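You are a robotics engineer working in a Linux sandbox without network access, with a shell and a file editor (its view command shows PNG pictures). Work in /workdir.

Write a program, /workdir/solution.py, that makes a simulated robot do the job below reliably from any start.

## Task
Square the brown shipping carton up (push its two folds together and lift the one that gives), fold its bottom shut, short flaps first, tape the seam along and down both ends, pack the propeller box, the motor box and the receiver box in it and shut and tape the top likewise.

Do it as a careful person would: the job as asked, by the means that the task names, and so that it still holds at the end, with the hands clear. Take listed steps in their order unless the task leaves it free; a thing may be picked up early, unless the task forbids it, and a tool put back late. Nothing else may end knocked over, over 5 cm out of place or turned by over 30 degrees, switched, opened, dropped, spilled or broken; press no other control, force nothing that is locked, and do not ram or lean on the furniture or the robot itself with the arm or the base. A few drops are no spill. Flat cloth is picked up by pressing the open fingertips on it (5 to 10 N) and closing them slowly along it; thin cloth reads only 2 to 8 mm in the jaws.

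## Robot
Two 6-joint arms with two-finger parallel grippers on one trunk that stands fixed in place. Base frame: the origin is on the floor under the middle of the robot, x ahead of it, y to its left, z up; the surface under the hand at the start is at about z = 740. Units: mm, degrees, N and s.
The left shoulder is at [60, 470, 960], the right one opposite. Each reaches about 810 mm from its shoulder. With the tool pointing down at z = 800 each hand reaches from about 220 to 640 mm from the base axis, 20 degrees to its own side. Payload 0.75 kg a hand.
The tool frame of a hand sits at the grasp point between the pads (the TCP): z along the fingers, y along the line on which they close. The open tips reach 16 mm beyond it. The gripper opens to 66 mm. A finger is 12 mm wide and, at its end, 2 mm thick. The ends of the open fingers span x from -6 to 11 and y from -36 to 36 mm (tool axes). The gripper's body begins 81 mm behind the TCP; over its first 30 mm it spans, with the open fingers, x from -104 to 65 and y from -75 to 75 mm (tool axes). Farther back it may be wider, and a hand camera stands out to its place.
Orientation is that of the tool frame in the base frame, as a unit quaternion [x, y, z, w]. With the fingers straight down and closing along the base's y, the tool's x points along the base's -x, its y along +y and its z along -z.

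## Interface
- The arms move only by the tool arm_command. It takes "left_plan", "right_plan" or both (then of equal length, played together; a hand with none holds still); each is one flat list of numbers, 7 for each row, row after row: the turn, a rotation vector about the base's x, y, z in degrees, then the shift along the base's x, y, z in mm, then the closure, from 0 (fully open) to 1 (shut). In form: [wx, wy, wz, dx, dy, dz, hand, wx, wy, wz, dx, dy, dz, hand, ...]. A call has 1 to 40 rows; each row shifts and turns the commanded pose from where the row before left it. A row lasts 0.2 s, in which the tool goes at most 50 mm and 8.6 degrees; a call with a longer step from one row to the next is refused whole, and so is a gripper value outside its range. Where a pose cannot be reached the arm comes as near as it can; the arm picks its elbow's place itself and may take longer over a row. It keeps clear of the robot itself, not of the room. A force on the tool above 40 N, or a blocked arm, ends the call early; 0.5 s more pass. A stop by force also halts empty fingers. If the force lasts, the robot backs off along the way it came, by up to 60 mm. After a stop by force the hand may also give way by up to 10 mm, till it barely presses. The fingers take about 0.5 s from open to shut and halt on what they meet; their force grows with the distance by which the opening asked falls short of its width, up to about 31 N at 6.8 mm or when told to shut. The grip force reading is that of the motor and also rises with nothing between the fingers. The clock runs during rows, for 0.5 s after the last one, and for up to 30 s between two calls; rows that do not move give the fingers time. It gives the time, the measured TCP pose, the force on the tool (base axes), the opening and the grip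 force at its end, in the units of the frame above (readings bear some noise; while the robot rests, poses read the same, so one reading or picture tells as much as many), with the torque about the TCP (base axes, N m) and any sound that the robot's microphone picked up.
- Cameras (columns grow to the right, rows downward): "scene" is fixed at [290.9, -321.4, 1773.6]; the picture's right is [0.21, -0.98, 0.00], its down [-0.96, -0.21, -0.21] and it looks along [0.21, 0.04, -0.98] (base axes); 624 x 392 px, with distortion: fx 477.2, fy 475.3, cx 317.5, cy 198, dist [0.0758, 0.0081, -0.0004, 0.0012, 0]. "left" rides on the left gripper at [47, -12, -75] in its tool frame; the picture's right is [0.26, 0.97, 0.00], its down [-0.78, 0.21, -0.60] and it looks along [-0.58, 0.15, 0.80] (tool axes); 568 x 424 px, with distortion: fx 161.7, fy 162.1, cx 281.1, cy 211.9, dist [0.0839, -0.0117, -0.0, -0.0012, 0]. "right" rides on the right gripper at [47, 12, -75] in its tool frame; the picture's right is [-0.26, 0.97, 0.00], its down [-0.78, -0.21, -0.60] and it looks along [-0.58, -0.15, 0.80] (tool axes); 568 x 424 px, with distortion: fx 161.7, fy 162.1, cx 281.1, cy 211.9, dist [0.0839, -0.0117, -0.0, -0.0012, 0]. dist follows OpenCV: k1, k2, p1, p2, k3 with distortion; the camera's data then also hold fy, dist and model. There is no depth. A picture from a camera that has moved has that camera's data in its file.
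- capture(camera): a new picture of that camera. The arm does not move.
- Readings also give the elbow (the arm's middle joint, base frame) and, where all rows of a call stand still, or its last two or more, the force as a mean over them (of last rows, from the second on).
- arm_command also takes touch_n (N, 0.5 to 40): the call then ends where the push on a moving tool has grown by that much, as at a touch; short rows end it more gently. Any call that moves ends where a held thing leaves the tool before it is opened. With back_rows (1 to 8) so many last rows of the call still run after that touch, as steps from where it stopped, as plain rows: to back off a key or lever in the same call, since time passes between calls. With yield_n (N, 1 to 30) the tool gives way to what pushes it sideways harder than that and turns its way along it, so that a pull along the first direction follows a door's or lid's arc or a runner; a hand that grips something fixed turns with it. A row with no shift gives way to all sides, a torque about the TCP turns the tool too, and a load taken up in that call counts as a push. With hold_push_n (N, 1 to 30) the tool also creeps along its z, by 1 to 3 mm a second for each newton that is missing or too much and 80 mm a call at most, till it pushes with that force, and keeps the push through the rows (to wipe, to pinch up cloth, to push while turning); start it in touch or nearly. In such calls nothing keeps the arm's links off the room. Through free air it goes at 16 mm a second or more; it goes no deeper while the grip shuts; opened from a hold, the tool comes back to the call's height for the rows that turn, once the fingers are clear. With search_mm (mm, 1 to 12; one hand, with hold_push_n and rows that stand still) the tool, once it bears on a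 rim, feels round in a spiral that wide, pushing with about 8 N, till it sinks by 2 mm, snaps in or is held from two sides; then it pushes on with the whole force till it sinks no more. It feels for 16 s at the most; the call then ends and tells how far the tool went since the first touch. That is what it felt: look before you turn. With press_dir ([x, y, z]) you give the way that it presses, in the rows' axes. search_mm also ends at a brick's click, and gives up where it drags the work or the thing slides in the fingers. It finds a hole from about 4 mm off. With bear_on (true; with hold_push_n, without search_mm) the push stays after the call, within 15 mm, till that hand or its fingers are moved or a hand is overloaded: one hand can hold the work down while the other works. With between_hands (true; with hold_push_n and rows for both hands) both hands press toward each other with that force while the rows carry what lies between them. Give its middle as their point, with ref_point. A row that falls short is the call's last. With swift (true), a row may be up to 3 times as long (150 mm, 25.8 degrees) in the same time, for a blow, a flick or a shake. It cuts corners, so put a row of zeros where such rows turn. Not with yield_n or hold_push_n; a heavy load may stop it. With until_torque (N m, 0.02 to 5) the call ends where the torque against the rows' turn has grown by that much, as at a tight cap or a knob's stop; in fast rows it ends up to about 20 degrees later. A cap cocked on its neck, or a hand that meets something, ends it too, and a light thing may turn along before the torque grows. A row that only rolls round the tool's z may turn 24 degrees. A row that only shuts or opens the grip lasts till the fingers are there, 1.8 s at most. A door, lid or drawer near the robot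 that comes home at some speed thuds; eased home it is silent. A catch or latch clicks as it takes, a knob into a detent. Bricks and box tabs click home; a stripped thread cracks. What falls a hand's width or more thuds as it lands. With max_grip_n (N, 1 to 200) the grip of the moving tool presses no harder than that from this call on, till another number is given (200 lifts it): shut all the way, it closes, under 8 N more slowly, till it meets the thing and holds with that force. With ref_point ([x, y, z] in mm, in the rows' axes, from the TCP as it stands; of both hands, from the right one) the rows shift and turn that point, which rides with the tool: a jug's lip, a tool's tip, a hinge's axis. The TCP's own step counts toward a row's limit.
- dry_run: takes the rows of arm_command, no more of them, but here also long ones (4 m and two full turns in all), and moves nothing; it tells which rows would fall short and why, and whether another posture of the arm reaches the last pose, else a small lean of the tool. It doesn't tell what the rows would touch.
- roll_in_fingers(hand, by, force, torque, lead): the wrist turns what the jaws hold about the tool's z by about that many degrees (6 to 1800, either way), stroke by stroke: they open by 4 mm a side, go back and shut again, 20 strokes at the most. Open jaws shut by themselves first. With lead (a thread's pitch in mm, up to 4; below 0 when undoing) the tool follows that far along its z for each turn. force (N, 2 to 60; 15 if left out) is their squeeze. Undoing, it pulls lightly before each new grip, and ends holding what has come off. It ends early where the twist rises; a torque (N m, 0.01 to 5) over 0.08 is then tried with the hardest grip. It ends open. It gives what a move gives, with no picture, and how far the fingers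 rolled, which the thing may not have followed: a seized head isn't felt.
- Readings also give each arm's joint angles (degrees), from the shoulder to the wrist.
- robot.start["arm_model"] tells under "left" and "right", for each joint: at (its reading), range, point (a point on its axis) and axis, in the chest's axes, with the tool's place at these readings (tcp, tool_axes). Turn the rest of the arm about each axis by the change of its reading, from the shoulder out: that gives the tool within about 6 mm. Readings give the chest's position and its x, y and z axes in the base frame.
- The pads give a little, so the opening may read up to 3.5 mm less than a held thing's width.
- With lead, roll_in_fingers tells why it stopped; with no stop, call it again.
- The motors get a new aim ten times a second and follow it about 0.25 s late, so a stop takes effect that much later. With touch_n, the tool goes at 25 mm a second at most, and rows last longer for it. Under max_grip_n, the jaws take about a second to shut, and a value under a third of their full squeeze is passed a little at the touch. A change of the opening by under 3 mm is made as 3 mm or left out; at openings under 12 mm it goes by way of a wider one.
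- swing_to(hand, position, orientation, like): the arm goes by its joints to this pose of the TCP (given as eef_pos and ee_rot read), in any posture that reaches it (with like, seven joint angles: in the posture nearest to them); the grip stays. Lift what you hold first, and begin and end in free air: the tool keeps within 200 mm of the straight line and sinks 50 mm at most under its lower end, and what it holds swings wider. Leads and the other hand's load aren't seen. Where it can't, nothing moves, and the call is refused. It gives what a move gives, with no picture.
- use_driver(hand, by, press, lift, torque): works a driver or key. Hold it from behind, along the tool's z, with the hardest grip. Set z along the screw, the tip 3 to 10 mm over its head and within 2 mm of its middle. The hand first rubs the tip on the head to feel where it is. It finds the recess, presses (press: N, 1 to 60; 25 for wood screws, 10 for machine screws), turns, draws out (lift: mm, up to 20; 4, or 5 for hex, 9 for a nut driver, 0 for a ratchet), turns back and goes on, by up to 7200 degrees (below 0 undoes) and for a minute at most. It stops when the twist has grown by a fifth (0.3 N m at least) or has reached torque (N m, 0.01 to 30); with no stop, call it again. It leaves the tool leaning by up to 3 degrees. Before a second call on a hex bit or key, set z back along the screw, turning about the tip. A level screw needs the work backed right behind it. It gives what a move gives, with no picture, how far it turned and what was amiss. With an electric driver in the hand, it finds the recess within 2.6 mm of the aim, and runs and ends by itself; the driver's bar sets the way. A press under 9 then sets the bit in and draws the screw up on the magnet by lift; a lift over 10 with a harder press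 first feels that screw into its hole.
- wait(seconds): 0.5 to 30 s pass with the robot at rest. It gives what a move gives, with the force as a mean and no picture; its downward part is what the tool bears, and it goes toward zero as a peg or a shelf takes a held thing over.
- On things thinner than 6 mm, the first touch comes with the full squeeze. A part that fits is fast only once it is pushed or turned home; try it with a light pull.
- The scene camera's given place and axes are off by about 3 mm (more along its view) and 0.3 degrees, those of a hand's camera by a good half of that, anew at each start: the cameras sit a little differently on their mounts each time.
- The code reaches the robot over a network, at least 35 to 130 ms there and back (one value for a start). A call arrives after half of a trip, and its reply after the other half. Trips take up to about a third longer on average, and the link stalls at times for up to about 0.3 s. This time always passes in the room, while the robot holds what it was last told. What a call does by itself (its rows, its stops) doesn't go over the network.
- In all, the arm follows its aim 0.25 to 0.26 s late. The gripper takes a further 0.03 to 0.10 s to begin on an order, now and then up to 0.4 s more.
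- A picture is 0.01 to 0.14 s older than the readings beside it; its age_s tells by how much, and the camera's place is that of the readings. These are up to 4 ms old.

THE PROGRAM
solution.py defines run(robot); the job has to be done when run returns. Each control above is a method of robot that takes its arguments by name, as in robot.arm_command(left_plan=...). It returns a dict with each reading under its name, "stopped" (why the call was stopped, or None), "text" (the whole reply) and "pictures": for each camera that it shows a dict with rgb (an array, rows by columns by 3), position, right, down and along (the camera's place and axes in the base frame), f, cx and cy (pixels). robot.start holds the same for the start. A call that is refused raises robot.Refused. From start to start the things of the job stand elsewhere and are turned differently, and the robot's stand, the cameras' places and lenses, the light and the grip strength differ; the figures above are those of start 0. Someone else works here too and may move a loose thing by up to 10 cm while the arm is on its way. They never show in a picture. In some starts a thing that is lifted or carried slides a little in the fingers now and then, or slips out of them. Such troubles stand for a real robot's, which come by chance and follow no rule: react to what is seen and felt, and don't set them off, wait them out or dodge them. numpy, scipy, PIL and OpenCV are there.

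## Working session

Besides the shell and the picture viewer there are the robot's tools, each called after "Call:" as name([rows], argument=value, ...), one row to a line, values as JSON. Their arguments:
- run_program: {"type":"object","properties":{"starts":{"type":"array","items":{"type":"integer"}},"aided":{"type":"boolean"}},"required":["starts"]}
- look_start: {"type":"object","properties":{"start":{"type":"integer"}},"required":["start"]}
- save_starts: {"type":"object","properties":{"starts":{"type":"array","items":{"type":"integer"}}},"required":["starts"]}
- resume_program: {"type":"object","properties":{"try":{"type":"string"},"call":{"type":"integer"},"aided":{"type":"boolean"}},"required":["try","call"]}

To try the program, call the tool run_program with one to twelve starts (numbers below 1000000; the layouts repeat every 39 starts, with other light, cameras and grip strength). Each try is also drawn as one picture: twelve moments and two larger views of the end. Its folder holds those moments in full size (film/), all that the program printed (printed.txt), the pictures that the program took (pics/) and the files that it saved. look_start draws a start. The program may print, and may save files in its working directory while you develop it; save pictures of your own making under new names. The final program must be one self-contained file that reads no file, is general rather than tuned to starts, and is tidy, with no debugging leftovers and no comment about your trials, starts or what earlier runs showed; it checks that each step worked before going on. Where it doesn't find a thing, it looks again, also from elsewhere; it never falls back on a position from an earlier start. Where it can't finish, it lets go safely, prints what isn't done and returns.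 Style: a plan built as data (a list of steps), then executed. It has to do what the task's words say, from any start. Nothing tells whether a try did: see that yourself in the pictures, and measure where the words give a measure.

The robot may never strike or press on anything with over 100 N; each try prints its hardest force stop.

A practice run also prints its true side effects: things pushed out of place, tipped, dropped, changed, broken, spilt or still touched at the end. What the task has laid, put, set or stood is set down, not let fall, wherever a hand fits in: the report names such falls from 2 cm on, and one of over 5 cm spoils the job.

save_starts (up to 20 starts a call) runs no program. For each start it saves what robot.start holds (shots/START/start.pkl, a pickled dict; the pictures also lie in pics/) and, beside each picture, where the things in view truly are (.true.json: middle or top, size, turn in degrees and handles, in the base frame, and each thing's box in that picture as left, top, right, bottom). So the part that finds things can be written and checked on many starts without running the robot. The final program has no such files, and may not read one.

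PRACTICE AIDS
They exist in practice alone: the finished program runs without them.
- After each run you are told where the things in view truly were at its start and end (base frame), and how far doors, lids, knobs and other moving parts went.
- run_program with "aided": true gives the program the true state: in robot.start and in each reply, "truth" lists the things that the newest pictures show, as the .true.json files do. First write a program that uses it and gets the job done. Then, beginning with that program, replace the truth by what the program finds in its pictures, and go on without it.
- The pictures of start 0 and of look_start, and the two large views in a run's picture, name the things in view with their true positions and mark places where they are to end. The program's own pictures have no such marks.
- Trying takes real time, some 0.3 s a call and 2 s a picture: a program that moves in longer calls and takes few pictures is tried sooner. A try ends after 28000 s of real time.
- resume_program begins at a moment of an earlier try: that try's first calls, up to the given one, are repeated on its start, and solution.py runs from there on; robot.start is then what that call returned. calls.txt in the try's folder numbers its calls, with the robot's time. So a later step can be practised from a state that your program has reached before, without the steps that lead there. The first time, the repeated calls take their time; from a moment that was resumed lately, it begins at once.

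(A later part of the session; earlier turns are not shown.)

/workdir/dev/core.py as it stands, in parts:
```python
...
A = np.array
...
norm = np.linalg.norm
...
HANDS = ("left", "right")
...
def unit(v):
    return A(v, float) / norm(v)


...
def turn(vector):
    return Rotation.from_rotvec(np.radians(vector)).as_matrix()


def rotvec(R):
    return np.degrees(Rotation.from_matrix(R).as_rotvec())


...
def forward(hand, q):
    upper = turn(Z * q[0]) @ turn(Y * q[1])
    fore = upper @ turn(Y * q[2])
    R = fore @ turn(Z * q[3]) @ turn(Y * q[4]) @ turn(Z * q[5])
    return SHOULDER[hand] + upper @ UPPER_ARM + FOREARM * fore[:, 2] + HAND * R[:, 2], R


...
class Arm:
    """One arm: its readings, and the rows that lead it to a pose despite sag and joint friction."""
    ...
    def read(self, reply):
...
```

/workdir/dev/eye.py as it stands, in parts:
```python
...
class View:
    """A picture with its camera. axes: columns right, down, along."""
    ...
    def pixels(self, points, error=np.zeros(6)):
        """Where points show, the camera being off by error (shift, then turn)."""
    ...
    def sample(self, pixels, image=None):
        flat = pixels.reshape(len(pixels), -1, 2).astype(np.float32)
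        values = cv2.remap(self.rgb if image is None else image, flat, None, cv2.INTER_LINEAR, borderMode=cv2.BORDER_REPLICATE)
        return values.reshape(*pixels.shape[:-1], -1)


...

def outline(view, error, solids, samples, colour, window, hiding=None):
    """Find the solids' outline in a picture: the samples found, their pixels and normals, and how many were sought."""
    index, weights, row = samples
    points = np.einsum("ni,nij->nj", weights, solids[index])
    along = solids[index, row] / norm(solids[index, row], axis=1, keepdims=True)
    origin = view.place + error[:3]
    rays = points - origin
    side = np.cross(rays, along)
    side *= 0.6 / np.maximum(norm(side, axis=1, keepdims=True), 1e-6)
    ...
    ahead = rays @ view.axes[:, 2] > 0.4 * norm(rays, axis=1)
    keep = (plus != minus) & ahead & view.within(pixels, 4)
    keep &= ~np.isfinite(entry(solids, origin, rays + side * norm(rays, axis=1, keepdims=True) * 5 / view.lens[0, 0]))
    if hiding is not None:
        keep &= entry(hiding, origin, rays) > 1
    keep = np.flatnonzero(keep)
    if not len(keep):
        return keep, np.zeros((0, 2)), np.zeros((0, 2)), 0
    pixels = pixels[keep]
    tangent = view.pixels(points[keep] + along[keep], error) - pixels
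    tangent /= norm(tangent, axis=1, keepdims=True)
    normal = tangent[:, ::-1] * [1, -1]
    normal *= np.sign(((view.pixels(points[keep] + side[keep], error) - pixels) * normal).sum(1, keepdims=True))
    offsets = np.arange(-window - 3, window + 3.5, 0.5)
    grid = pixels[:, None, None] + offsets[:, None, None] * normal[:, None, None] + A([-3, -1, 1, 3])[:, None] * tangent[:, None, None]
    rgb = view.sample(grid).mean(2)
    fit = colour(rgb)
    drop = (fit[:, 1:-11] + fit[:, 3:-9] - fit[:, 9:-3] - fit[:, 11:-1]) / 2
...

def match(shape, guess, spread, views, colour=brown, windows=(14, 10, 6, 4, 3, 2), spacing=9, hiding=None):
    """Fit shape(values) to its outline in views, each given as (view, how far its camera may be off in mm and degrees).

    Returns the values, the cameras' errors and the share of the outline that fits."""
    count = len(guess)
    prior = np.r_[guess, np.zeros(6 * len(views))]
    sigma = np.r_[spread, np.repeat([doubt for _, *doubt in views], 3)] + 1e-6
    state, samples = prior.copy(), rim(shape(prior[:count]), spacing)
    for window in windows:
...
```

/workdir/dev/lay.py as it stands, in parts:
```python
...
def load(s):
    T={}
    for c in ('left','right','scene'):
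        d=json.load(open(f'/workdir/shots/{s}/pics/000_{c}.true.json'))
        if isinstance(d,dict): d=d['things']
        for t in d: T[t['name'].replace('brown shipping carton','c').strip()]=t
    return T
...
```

```bash
cd /workdir; cat > /tmp/c3.py <<'E'
import sys; sys.path.insert(0,'/workdir/dev')
from rig import *; from eye import *
from scipy.optimize import least_squares
out=pickle.load(open('/tmp/obs.pkl','rb')); rng=np.random.default_rng(0)
def solve(run,idx,free,mount=None):
    sig=np.r_[[1.2,.6,.6,2.5,2.5,2.5],[2.]*3]; m0=np.zeros(21)
    sig=np.r_[sig,sig,[6,6,.4] if free else [.01]*3]
    if mount is not None: m0[6:9]=mount[6:9]; m0[15:18]=mount[15:18]; sig[6:9]=sig[15:18]=.6
    def res(x):
        r=[]
        for i,h in enumerate(HANDS):
            y=x[9*i:9*i+9]
            for j in idx[i]:
                v,q,sd,p,R,P,s,n,e=out[run,h][j]
                p1,R1=forward(h,q+y[:6]); D=R1@R.T; c=A([420,-150,740.])
                err=np.r_[p1+D@(v.place-p)+R1@y[6:9]-v.place,rotvec(D)]
                r.append(((v.pixels((P-c)@turn(Z*x[20]).T+c+[x[18],x[19],0],err)-s)*n).sum(1)/4)
        return np.r_[np.concatenate(r),(x-m0)/sig]
    return least_squares(res,np.zeros(21)).x
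for run in ('032_start31','032_start3'):
    ref=solve(run,[range(14)]*2,False); x=solve(run,[range(14)]*2,True); print(run,ref,'\n',x)
    for n in (3,5,8):
      for mount in (None,ref):
        E=[]
        for t in range(6):
            x=solve(run,[rng.permutation(14)[:n] for _ in HANDS],True,mount)
            for i,h in enumerate(HANDS):
                for o in out[run,h]:
                    a=forward(h,o[1]+x[9*i:9*i+6]); b=forward(h,o[1]+ref[9*i:9*i+6]); E.append(np.r_[a[0]-b[0],norm(rotvec(a[1]@b[1].T))])
        print(n,mount is not None,np.sqrt((A(E)**2).mean(0)),abs(A(E)).max(0))
E
time python3 /tmp/c3.py
```

```text
032_start31 [ 0.3 -0.2  0.  -0.4  1.   2.6 -1.3  0.3  3.1  2.3 -0.   0.  -4.6 -1.4 -1.4 -0.6  2.5 -0.4  0.   0.   0. ] 
 [ 0.7 -0.2  0.  -0.4  1.   2.5 -1.3  0.2  2.9  2.2  0.3 -0.5 -4.7 -1.4 -1.7 -0.6  1.9  0.9  3.6  2.5  0.4]
3 False [2.5 1.  1.3 0.4] [5.2 2.7 4.  0.7]
3 True [2.2 1.  0.4 0.3] [4.1 2.6 1.2 0.8]
5 False [2.3 1.4 1.1 0.4] [4.3 2.8 2.1 0.8]
5 True [1.8 0.9 0.4 0.3] [3.2 2.2 1.1 0.6]
8 False [2.5 1.6 0.8 0.4] [4.5 3.  2.2 0.7]
8 True [2.1 1.2 0.4 0.3] [3.8 2.5 1.4 0.5]
032_start3 [ 0.8 -0.6  1.  -3.4 -2.1  1.5 -0.2  1.  -1.8 -0.2 -0.5  0.5  0.1  0.1  3.2 -2.6 -0.2  4.5 -0.  -0.  -0. ] 
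 [ 0.6 -0.3  0.6 -3.3 -2.1  1.7 -0.8  2.   0.6 -0.7 -0.4  0.7  0.2  0.2  3.1 -2.3 -0.3  3.1  1.2 -4.6 -0.5]
3 False [2.  2.3 2.6 0.4] [4.  3.6 6.2 0.8]
3 True [2.  1.9 0.6 0.3] [4.2 3.6 1.8 0.7]
5 False [2.1 2.8 1.7 0.5] [5.7 5.1 4.8 0.9]
5 True [0.9 1.5 0.3 0.2] [2.2 2.3 0.9 0.6]
8 False [1.7 3.1 1.1 0.6] [4.  4.3 3.1 0.8]
8 True [0.8 2.1 0.3 0.3] [2.6 3.6 1.  0.6]
real	0m17.283s
user	0m34.035s
sys	0m0.096s
```

```bash
cd /workdir; cat > /tmp/t.py <<'E'
import sys; sys.path.insert(0,'/workdir/dev')
from rig import *; from eye import *
# mean picture of the fingers, resampled on the plane x=+6 .. use nominal pinhole
res=[]
for h in HANDS:
    st=[]
    for s in range(39):
        S=pickle.load(open(f'/workdir/shots/{s}/start.pkl','rb')); v=View(S['pictures'][h]); a=Arm(h,S)
        if s<3: print(h,a.R.T@(v.place-a.p),(a.R.T@v.axes).T.round(3).tolist(),a.width,v.lens[[0,0,1],[0,2,2]])
        g=np.stack(np.meshgrid(np.linspace(-.9,.9,720),np.linspace(-.5,.4,360)),-1); P=v.place+np.concatenate([g,np.ones_like(g[...,:1])],-1).reshape(-1,3)@v.axes.T*100
        st.append(v.sample(v.pixels(P).reshape(360,720,2)))
    im=np.clip(np.mean(st,0)*1.5,0,255).astype(np.uint8)[:,:,::-1].copy()
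    for y in (33,-33):
        for x in (-6,6):
            for z in (16,0,-16):
                l=(a.p+a.R@[x,y,z]-v.place)@v.axes; u=(l[:2]/l[2]+[.9,.5])*400; cv2.circle(im,tuple(int(k) for k in u),2,(0,0,255) if x>0 else (0,255,0),-1)
    res.append(cv2.resize(im,None,fx=1.6,fy=1.6))
cv2.imwrite('/workdir/v/a.png',np.vstack(res))
E
python3 /tmp/t.py
```

```text
left [ 46.2 -11.2 -75.2] [[0.256, 0.967, 0.001], [-0.776, 0.206, -0.596], [-0.576, 0.152, 0.803]] 65.9 [161.7 281.1 211.9]
left [ 48.4 -14.2 -75.3] [[0.255, 0.967, -0.0], [-0.776, 0.204, -0.597], [-0.577, 0.153, 0.802]] 65.9 [161.7 281.1 211.9]
left [ 46.7 -11.  -75.4] [[0.258, 0.966, -0.001], [-0.775, 0.206, -0.597], [-0.576, 0.155, 0.802]] 66.0 [161.7 281.1 211.9]
right [ 46.6  12.4 -74.7] [[-0.256, 0.967, 0.0], [-0.777, -0.206, -0.595], [-0.575, -0.153, 0.804]] 65.9 [161.7 281.1 211.9]
right [ 47.6  12.2 -74.5] [[-0.256, 0.967, 0.001], [-0.776, -0.205, -0.597], [-0.577, -0.153, 0.802]] 65.9 [161.7 281.1 211.9]
right [ 46.9  12.7 -74.7] [[-0.255, 0.967, -0.001], [-0.776, -0.205, -0.597], [-0.577, -0.151, 0.802]] 66.0 [161.7 281.1 211.9]
```

View /workdir/v/a.png

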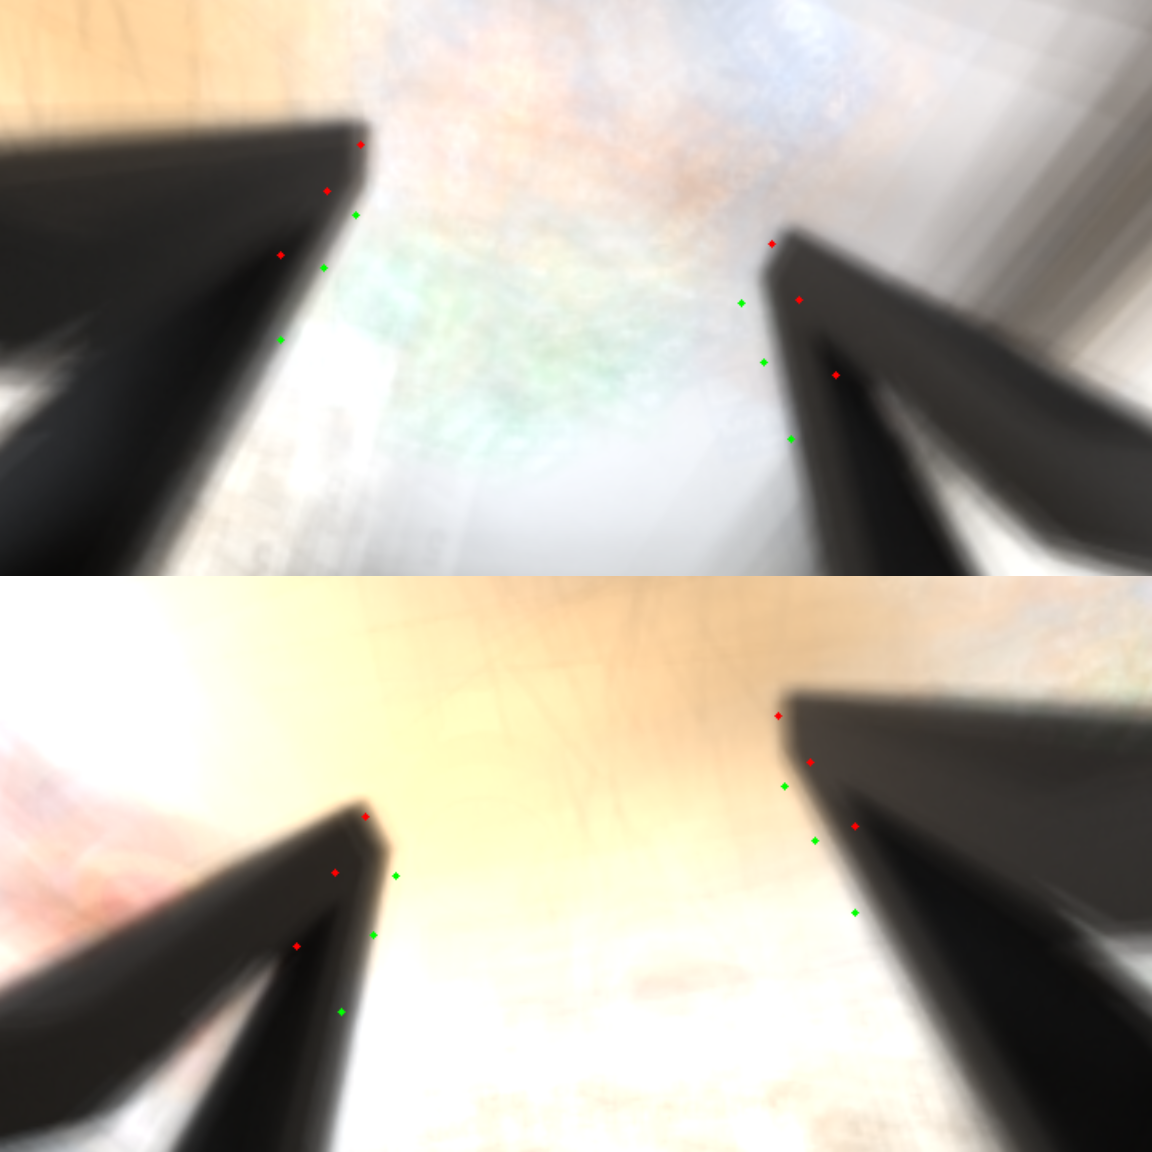

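```bash
cd /workdir; cat > /tmp/t2.py <<'E'
import sys; sys.path.insert(0,'/workdir/dev')
from rig import *; from eye import *
# lines in the picture above (normalised): right camera
L=[((365,800),(100,935)),((388,865),(345,1080)),((800,690),(1100,708)),((800,775),(940,1030))]
L=[(A(p)-[0,576])/640-[.9,.5] for p in L]
for h in HANDS:
    rows=[]
    for s in range(39):
        S=pickle.load(open(f'/workdir/shots/{s}/start.pkl','rb')); v=View(S['pictures'][h]); a=Arm(h,S); o=[]
        for l in L:
            l=l*[1 if h=='right' else -1,1]; t=unit(l[1]-l[0]); n=t[::-1]*[1,-1]
            g=l[0]+np.linspace(.08,.6,14)[:,None,None]*(l[1]-l[0])+np.linspace(-.06,.06,81)[:,None]*n
            P=v.place+np.concatenate([g,np.ones_like(g[...,:1])],-1).reshape(-1,3)@v.axes.T*100
            pr=v.sample(v.pixels(P).reshape(14,81,2)).mean((0,2)); d=abs(np.diff(cv2.blur(pr[:,None],(1,5))[:,0])); i=d.argmax(); w=d[max(i-6,0):i+7]
            o.append(((w*np.arange(len(w))).sum()/w.sum()+max(i-6,0)-39.5)*.15)
        g=a.R.T@(v.place-a.p)-[47,12 if h=='right' else -12,-75]
        rows.append(np.r_[g,o])
        if s in (3,31): print(h,s,rows[-1])
    rows=A(rows); print('mean',rows.mean(0),'sd',rows.std(0)); print(np.corrcoef(rows.T)[:3,3:].round(2).tolist())
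E
python3 /tmp/t2.py
```

```text
left 3 [-0.5 -2.2 -0.2  0.6 -0.7 -1.7 -2.9]
left 31 [-1.2  0.5 -0.2  0.5  1.3  0.6  0.9]
mean [ 0.1 -0.5 -0.3 -0.   0.1  0.6  0.6] sd [1.2 1.3 0.2 1.3 1.4 1.8 1.8]
[[-0.03, -0.08, -0.01, -0.0], [0.15, 0.14, -0.07, 0.01], [0.15, 0.01, -0.14, -0.08]]
right 3 [ 0.2  0.3  0.1 -0.4 -1.6  0.2  0.6]
right 31 [-0.6  0.6 -0.1 -0.3 -1.7 -1.3 -2.7]
mean [ 0.1  0.5  0.3 -0.3 -0.5 -0.2 -0.6] sd [0.4 0.3 0.2 1.2 1.5 1.6 1.5]
[[0.1, 0.13, -0.08, -0.02], [-0.21, -0.1, 0.16, 0.0], [0.12, 0.08, -0.14, -0.11]]
```

```bash
cd /workdir; python3 - <<'E'
s=open('dev/eye.py').read()
a=s.index('    pixels = pixels[keep]\n'); b=s.index('def match(')
s=s[:a]+'''    good, seen, normal = seek(view, error, points[keep], along[keep], side[keep], colour, window)
    return keep[good], seen, normal, len(keep)


'''+s[b:]
a=s.index('def outline(')
s=s[:a]+'''def seek(view, error, points, along, outward, colour, window):
    """Look across an edge, at each of its points, for where the colour ends: which were found, their pixels and normals."""
    pixels = view.pixels(points, error)
    tangent = view.pixels(points + along, error) - pixels
    tangent /= norm(tangent, axis=1, keepdims=True)
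    normal = tangent[:, ::-1] * [1, -1]
    normal *= np.sign(((view.pixels(points + outward, error) - pixels) * normal).sum(1, keepdims=True))
    offsets = np.arange(-window - 3, window + 3.5, 0.5)
    across = pixels[:, None] + offsets[:, None] * normal[:, None]
    rgb = view.sample(across[:, :, None] + A([-3, -1, 1, 3])[:, None] * tangent[:, None, None]).mean(2)
    fit = colour(rgb)
    drop = (fit[:, 1:-11] + fit[:, 3:-9] - fit[:, 9:-3] - fit[:, 11:-1]) / 2
    best = (drop * (1 - 0.4 * (offsets[6:-6] / window) ** 2)).argmax(1)
    n = np.arange(len(points))
    near = rgb[n[:, None], best[:, None] + np.arange(13)]
    inner, outer = near[:, 1], near[:, 11]
    step = inner - outer
    share = ((near[:, 2:11] - outer[:, None]) * step[:, None]).sum(2) / ((step ** 2).sum(1)[:, None] + 1)
    offset = offsets[best + 6] + (np.clip(share, 0, 1).sum(1) - 4.5) / 2
    good = (drop[n, best] > 0.4) & (outer.mean(1) > 0.3 * inner.mean(1))
    return good, (pixels + offset[:, None] * normal)[good], normal[good]


'''+s[a:]
open('dev/eye.py','w').write(s)
E
cat > /tmp/t3.py <<'E'
import sys; sys.path.insert(0,'/workdir/dev')
from rig import *; from eye import *
from scipy.optimize import least_squares
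L=[((340,813),(100,935)),((385,880),(345,1080)),((830,692),(1100,708)),((810,793),(940,1030))]
L=[(A(p)-[0,576])/640-[.9,.5] for p in L]
C=A([47,12,-75.]); M=A([[-0.256,0.967,0],[-0.777,-0.206,-0.596],[-0.576,-0.153,0.803]])
F=[]
for i,l in enumerate(L):
    d=np.c_[l,[1,1]]@M; sg=-1 if i<2 else 1
    n,c=(A([0,sg,0.]),33) if i%2 else (A([0,sg,.45]),35+.45*16)
    F.append(C+d*((c-n@C)/(d@n))[:,None])
F=A(F); print(F.reshape(4,6))
dark=lambda rgb:np.clip((110-rgb.mean(-1))/50,0,1)
def mount(F,h,views):
    E=F*[1,1 if h=='right' else -1,1]; t=np.linspace(0,1,12)[:,None,None]
    P=(E[:,0]+t*(E[:,1]-E[:,0])).reshape(-1,3); al=np.tile((E[:,1]-E[:,0])/50,(12,1)); out=np.tile(np.outer([1,-1,1,-1],X),(12,1)); x=np.zeros(4); idx=np.tile(np.arange(8)%4+0,6); tt=np.repeat(t.ravel(),4)
    for win in (12,4):
        obs=[]
        for v,p,R in views:
            g,s,n=seek(v,np.r_[R@x[:3],0,0,0],p+P@R.T,al@R.T,out@R.T,dark,win); obs.append((v,R,p+P[g]@R.T,s,n,g))
        r=least_squares(lambda x:np.concatenate([((v.pixels(P,np.r_[R@x[:3],0,0,0])-s)*n).sum(1)+x[3] for v,R,P,s,n,g in obs]+[x/3]),x,loss='cauchy'); x=r.x
    g=np.concatenate([o[-1] for o in obs]); return x,r.fun[:-4],np.tile(idx,len(obs))[g],np.tile(tt,len(obs))[g]
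ST=[]
for s in range(39):
    S=pickle.load(open(f'/workdir/shots/{s}/start.pkl','rb'))
    for h in HANDS:
        v=View(S['pictures'][h]); a=Arm(h,S); v.place=a.p+a.R@(C*[1,1 if h=='right' else -1,1]); ST.append((h,[(v,a.p,a.R)]))
for it in range(3):
    R=[mount(F,h,vs) for h,vs in ST]; xs=A([r[0]*[1,1 if h=='right' else -1,1,1] for r,(h,_) in zip(R,ST)]); m=np.median(xs,0); print(m.round(2).tolist(),xs.std(0))
    res,idx,tt=[np.concatenate([r[i] for r in R]) for i in (1,2,3)]; print('rms',np.median(abs(res))*1.48)
    F=F-m[:3]
    for i in range(4):
        k=(idx==i)&(abs(res)<2); c=np.polyfit(tt[k],res[k]-m[3],1)
        for e in (0,1):
            ray=F[i,e]-C; side=unit(np.cross(ray,F[i,1]-F[i,0])); side*=np.sign(side[0])*[1,-1,1,-1][i]; F[i,e]-=side*np.polyval(c,e)*(ray@M[2])/162*.9
print(F.reshape(4,6).round(1).tolist())
for run in ('032_start31','032_start3'):
    rec=pickle.load(open(f'/workdir/runs/{run}/rec.pkl','rb'))
    for h in HANDS:
        vs=[(View(pic),p,R) for hh,pic,q,side,p,R in rec[1:-1] if hh==h]
        print(run,h,[mount(F,h,vs[i:i+4])[0] for i in (0,4,8)],vs[0][2].T@(vs[0][0].place-vs[0][1]))
E
python3 /tmp/t3.py
```

```text
[[  8.9 -36.3  13.1  16.  -51.3 -20.2]
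 [ -2.5 -33.    9.3  -9.7 -33.  -24.4]
 [ 10.   37.5  10.4  15.7  51.2 -20.1]
 [ -1.9  33.    5.8  -5.5  33.  -34.7]]
[0.19, 0.42, 0.21, 0.17] [1.3 1.1 1.3 0.4]
rms 0.1786664753425743
[0.02, 0.02, -0.02, 0.01] [1.3 1.1 1.5 0.5]
rms 0.13654745773988203
[-0.01, -0.0, 0.04, 0.01] [1.3 1.1 1.5 0.5]
rms 0.13533667230933455
[[9.1, -36.8, 13.0, 15.7, -51.7, -20.4], [-2.8, -33.4, 9.1, -10.0, -33.3, -24.6], [9.8, 37.1, 10.2, 15.6, 50.9, -20.3], [-2.1, 32.5, 5.5, -5.7, 32.5, -35.0]]
032_start31 left [array([-1.2, -1.2,  0.4, -0.6]), array([  2.4,  -2.1, -23.7,  -6.2]), array([ 0.1, -1.2,  2. , -0.2])] [ 47.9 -11.2 -75.1]
032_start31 right [array([0. , 1. , 1.1, 0.2]), array([ 0.2,  1.2, -0.8, -0.3]), array([ 0.1,  1. ,  0.4, -0. ])] [ 46.9  12.4 -74.6]
032_start3 left [array([ 1.1,  2.2, -7. , -2.2]), array([-0.1,  3. , -0.8, -0.7]), array([  1.3,   1.8, -11.3,  -3. ])] [ 46.  -13.4 -74.5]
032_start3 right [array([-1. , -0.5,  0.2, -1.1]), array([-1. , -0.3, -2.2, -1.8]), array([-0.8, -0.4, -1.2, -1.7])] [ 47.3  12.7 -74.5]
```

```bash
cd /workdir; cat > /tmp/t4.py <<'E'
import sys; sys.path.insert(0,'/workdir/dev')
from rig import *; from eye import *
C=A([47,12,-75.]); ims=[]
for run in ('032_start31','032_start3'):
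    rec=pickle.load(open(f'/workdir/runs/{run}/rec.pkl','rb'))
    for h in HANDS:
        vs=[(View(pic),p,R) for hh,pic,q,side,p,R in rec[1:-1] if hh==h]; c=C*[1,1 if h=='right' else -1,1]
        a=A([R.T@(v.place-p)-c for v,p,R in vs]); b=A([(v.place-p)-R@c for v,p,R in vs]); print(run,h,a.mean(0),a.std(0),b.mean(0),b.std(0))
        for k in (0,5,9): ims.append(cv2.resize(np.clip(vs[k][0].rgb[140:260,190:380,::-1],0,255).astype(np.uint8),None,fx=2.4,fy=2.4,interpolation=cv2.INTER_CUBIC))
cv2.imwrite('/workdir/v/a.png',np.vstack([np.hstack(ims[i:i+3]) for i in range(0,12,3)]))
E
python3 /tmp/t4.py
```

```text
032_start31 left [ 0.3  0.5 -0.4] [1.  0.6 0.6] [0.8 1.1 0.3] [0.2 0.3 0.5]
032_start31 right [0.  0.5 0.2] [0.2 0.1 0.3] [ 0.1  0.1 -0.2] [0.4 0.3 0.4]
032_start3 left [-0.8 -0.6  0.4] [0.5 0.9 0.3] [ 0.1 -1.4  0.1] [0.2 0.4 0.3]
032_start3 right [0.2 0.4 0.3] [0.4 0.4 0.3] [-0.2 -0.3 -0.4] [0.4 0.3 0.4]
```

View /workdir/v/a.png

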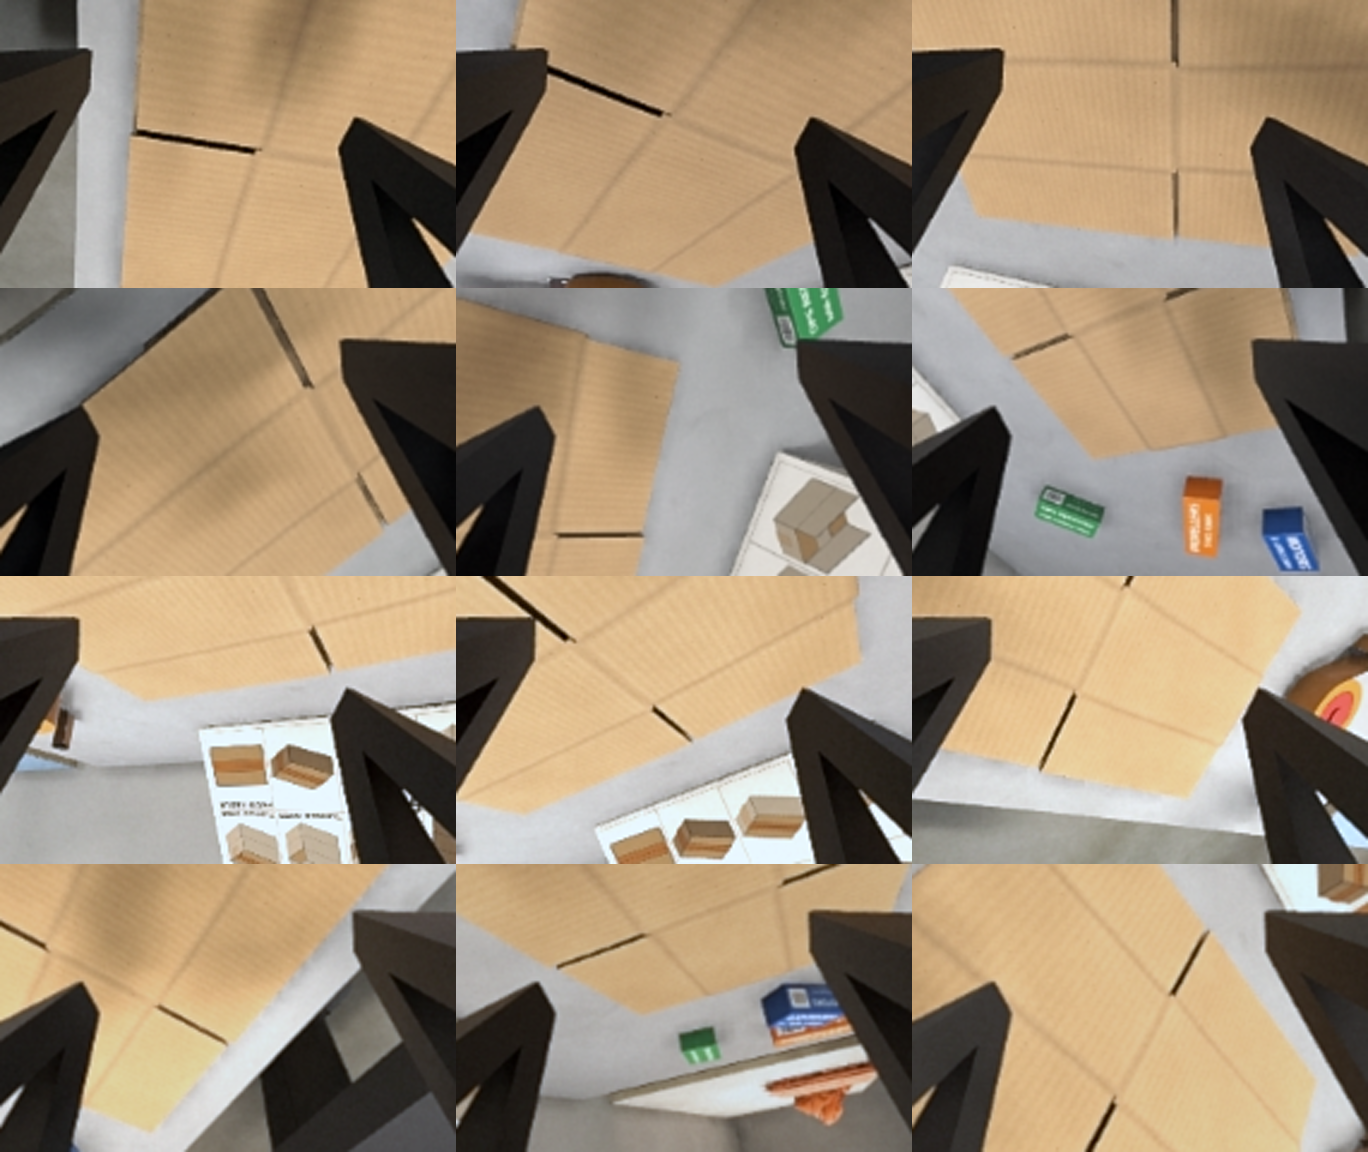

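```bash
cd /workdir; cat > /tmp/t3.py <<'E'
import sys; sys.path.insert(0,'/workdir/dev')
from rig import *; from eye import *
from scipy.optimize import least_squares
C=A([47,12,-75.]); M=A([[-0.256,0.967,0],[-0.777,-0.206,-0.596],[-0.576,-0.153,0.803]])
F=A([[9.1, -36.8, 13.0, 15.7, -51.7, -20.4], [-2.8, -33.4, 9.1, -10.0, -33.3, -24.6], [9.8, 37.1, 10.2, 15.6, 50.9, -20.3], [-2.1, 32.5, 5.5, -5.7, 32.5, -35.0]]).reshape(4,2,3)
F[:,1]=F[:,0]+.7*(F[:,1]-F[:,0])
T=[]
for l in (((374,820),(382,835)),((784,712),(784,735))):
    d=np.c_[(A(l)-[0,576])/640-[.9,.5],[1,1]]@M; T.append(C+d*((16-C[2])/d[:,2])[:,None])
F=np.vstack([F,T]); OUT=A([X,-X,X,-X,Z,Z])
dark=lambda rgb:np.clip((120-rgb.mean(-1))/60,0,1)
def mount(F,h,views):
    E=F*[1,1 if h=='right' else -1,1]; N=7; t=np.linspace(0,1,N)[:,None,None]
    P=(E[:,0]+t*(E[:,1]-E[:,0])).reshape(-1,3); al=np.tile((E[:,1]-E[:,0])/20,(N,1)); out=np.tile(OUT,(N,1)); x=np.zeros(3); idx=np.tile(np.arange(6),N); tt=np.repeat(t.ravel(),6)
    for win in (10,5,3):
        obs=[]
        for v,p,R in views:
            g,s,n=seek(v,np.r_[R@x[:3],0,0,0],p+P@R.T,al@R.T,out@R.T,dark,win); obs.append((v,R,p+P[g]@R.T,s,n,g))
        r=least_squares(lambda x:np.concatenate([((v.pixels(P,np.r_[R@x[:3],0,0,0])-s)*n).sum(1) for v,R,P,s,n,g in obs]+[x/2]),x,loss='soft_l1',f_scale=.5); x=r.x
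    g=np.concatenate([o[-1] for o in obs]); return x,r.fun[:-3],np.tile(idx,len(obs))[g],np.tile(tt,len(obs))[g]
def mk(h,pic,p,R):
    v=View(pic); v.place=p+R@(C*[1,1 if h=='right' else -1,1]); return v,p,R
ST=[]
for s in range(39):
    S=pickle.load(open(f'/workdir/shots/{s}/start.pkl','rb'))
    for h in HANDS: a=Arm(h,S); ST.append((h,[mk(h,S['pictures'][h],a.p,a.R)]))
for it in range(4):
    R=[mount(F,h,vs) for h,vs in ST]; xs=A([r[0]*[1,1 if h=='right' else -1,1] for r,(h,_) in zip(R,ST)]); m=xs.mean(0); print(m.round(2).tolist(),xs.std(0))
    res,idx,tt=[np.concatenate([r[i] for r in R]) for i in (1,2,3)]; print('rms',np.median(abs(res))*1.48)
    F=F-m[:3]
    for i in range(6):
        k=(idx==i)&(abs(res)<2); c=np.polyfit(tt[k],res[k],1)
        for e in (0,1):
            ray=F[i,e]-C; side=unit(np.cross(ray,F[i,1]-F[i,0])); side*=np.sign(side@OUT[i]); F[i,e]-=side*np.polyval(c,e)*(ray@M[2])/162*.9
print(F.reshape(6,6).round(1).tolist())
for run in ('032_start31','032_start3'):
    rec=pickle.load(open(f'/workdir/runs/{run}/rec.pkl','rb'))
    for h in HANDS:
        vs=[mk(h,pic,p,R) for hh,pic,q,side,p,R in rec[1:-1] if hh==h]
        print(run,h,*[mount(F,h,vs[i:i+4])[0] for i in (0,4,8)])
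E
python3 /tmp/t3.py
```

```text
[-0.07, 0.0, 0.28] [1.4 1.2 2. ]
rms 0.16561826592864973
[-0.0, 0.0, 0.0] [1.4 1.2 2. ]
rms 0.1540817674207612
[0.0, 0.0, 0.01] [1.4 1.2 2. ]
rms 0.15382450127206734
[0.0, 0.0, 0.01] [1.4 1.2 2. ]
rms 0.15469300491680543
[[9.1, -36.8, 12.7, 13.8, -47.2, -10.7], [-2.8, -33.4, 8.8, -7.8, -33.3, -14.8], [9.9, 37.1, 9.9, 14.0, 46.8, -11.4], [-2.0, 32.5, 5.2, -4.6, 32.5, -23.1], [5.1, -33.2, 15.7, 2.2, -33.2, 15.7], [6.4, 32.5, 15.7, 2.8, 32.5, 15.7]]
032_start31 left [-0.5 -0.4  1.9] [-0.6 -0.4  1.7] [-0.6 -0.4  1.8]
032_start31 right [0.1 1.6 0.3] [0.1 1.7 0.3] [0.1 1.6 0.3]
032_start3 left [-1.5  2.   1.8] [-1.5  2.2  1.7] [-1.5  2.2  1.7]
032_start3 right [-1.6 -0.4  3.9] [-1.4 -0.2  4.2] [-1.6 -0.3  4. ]
```

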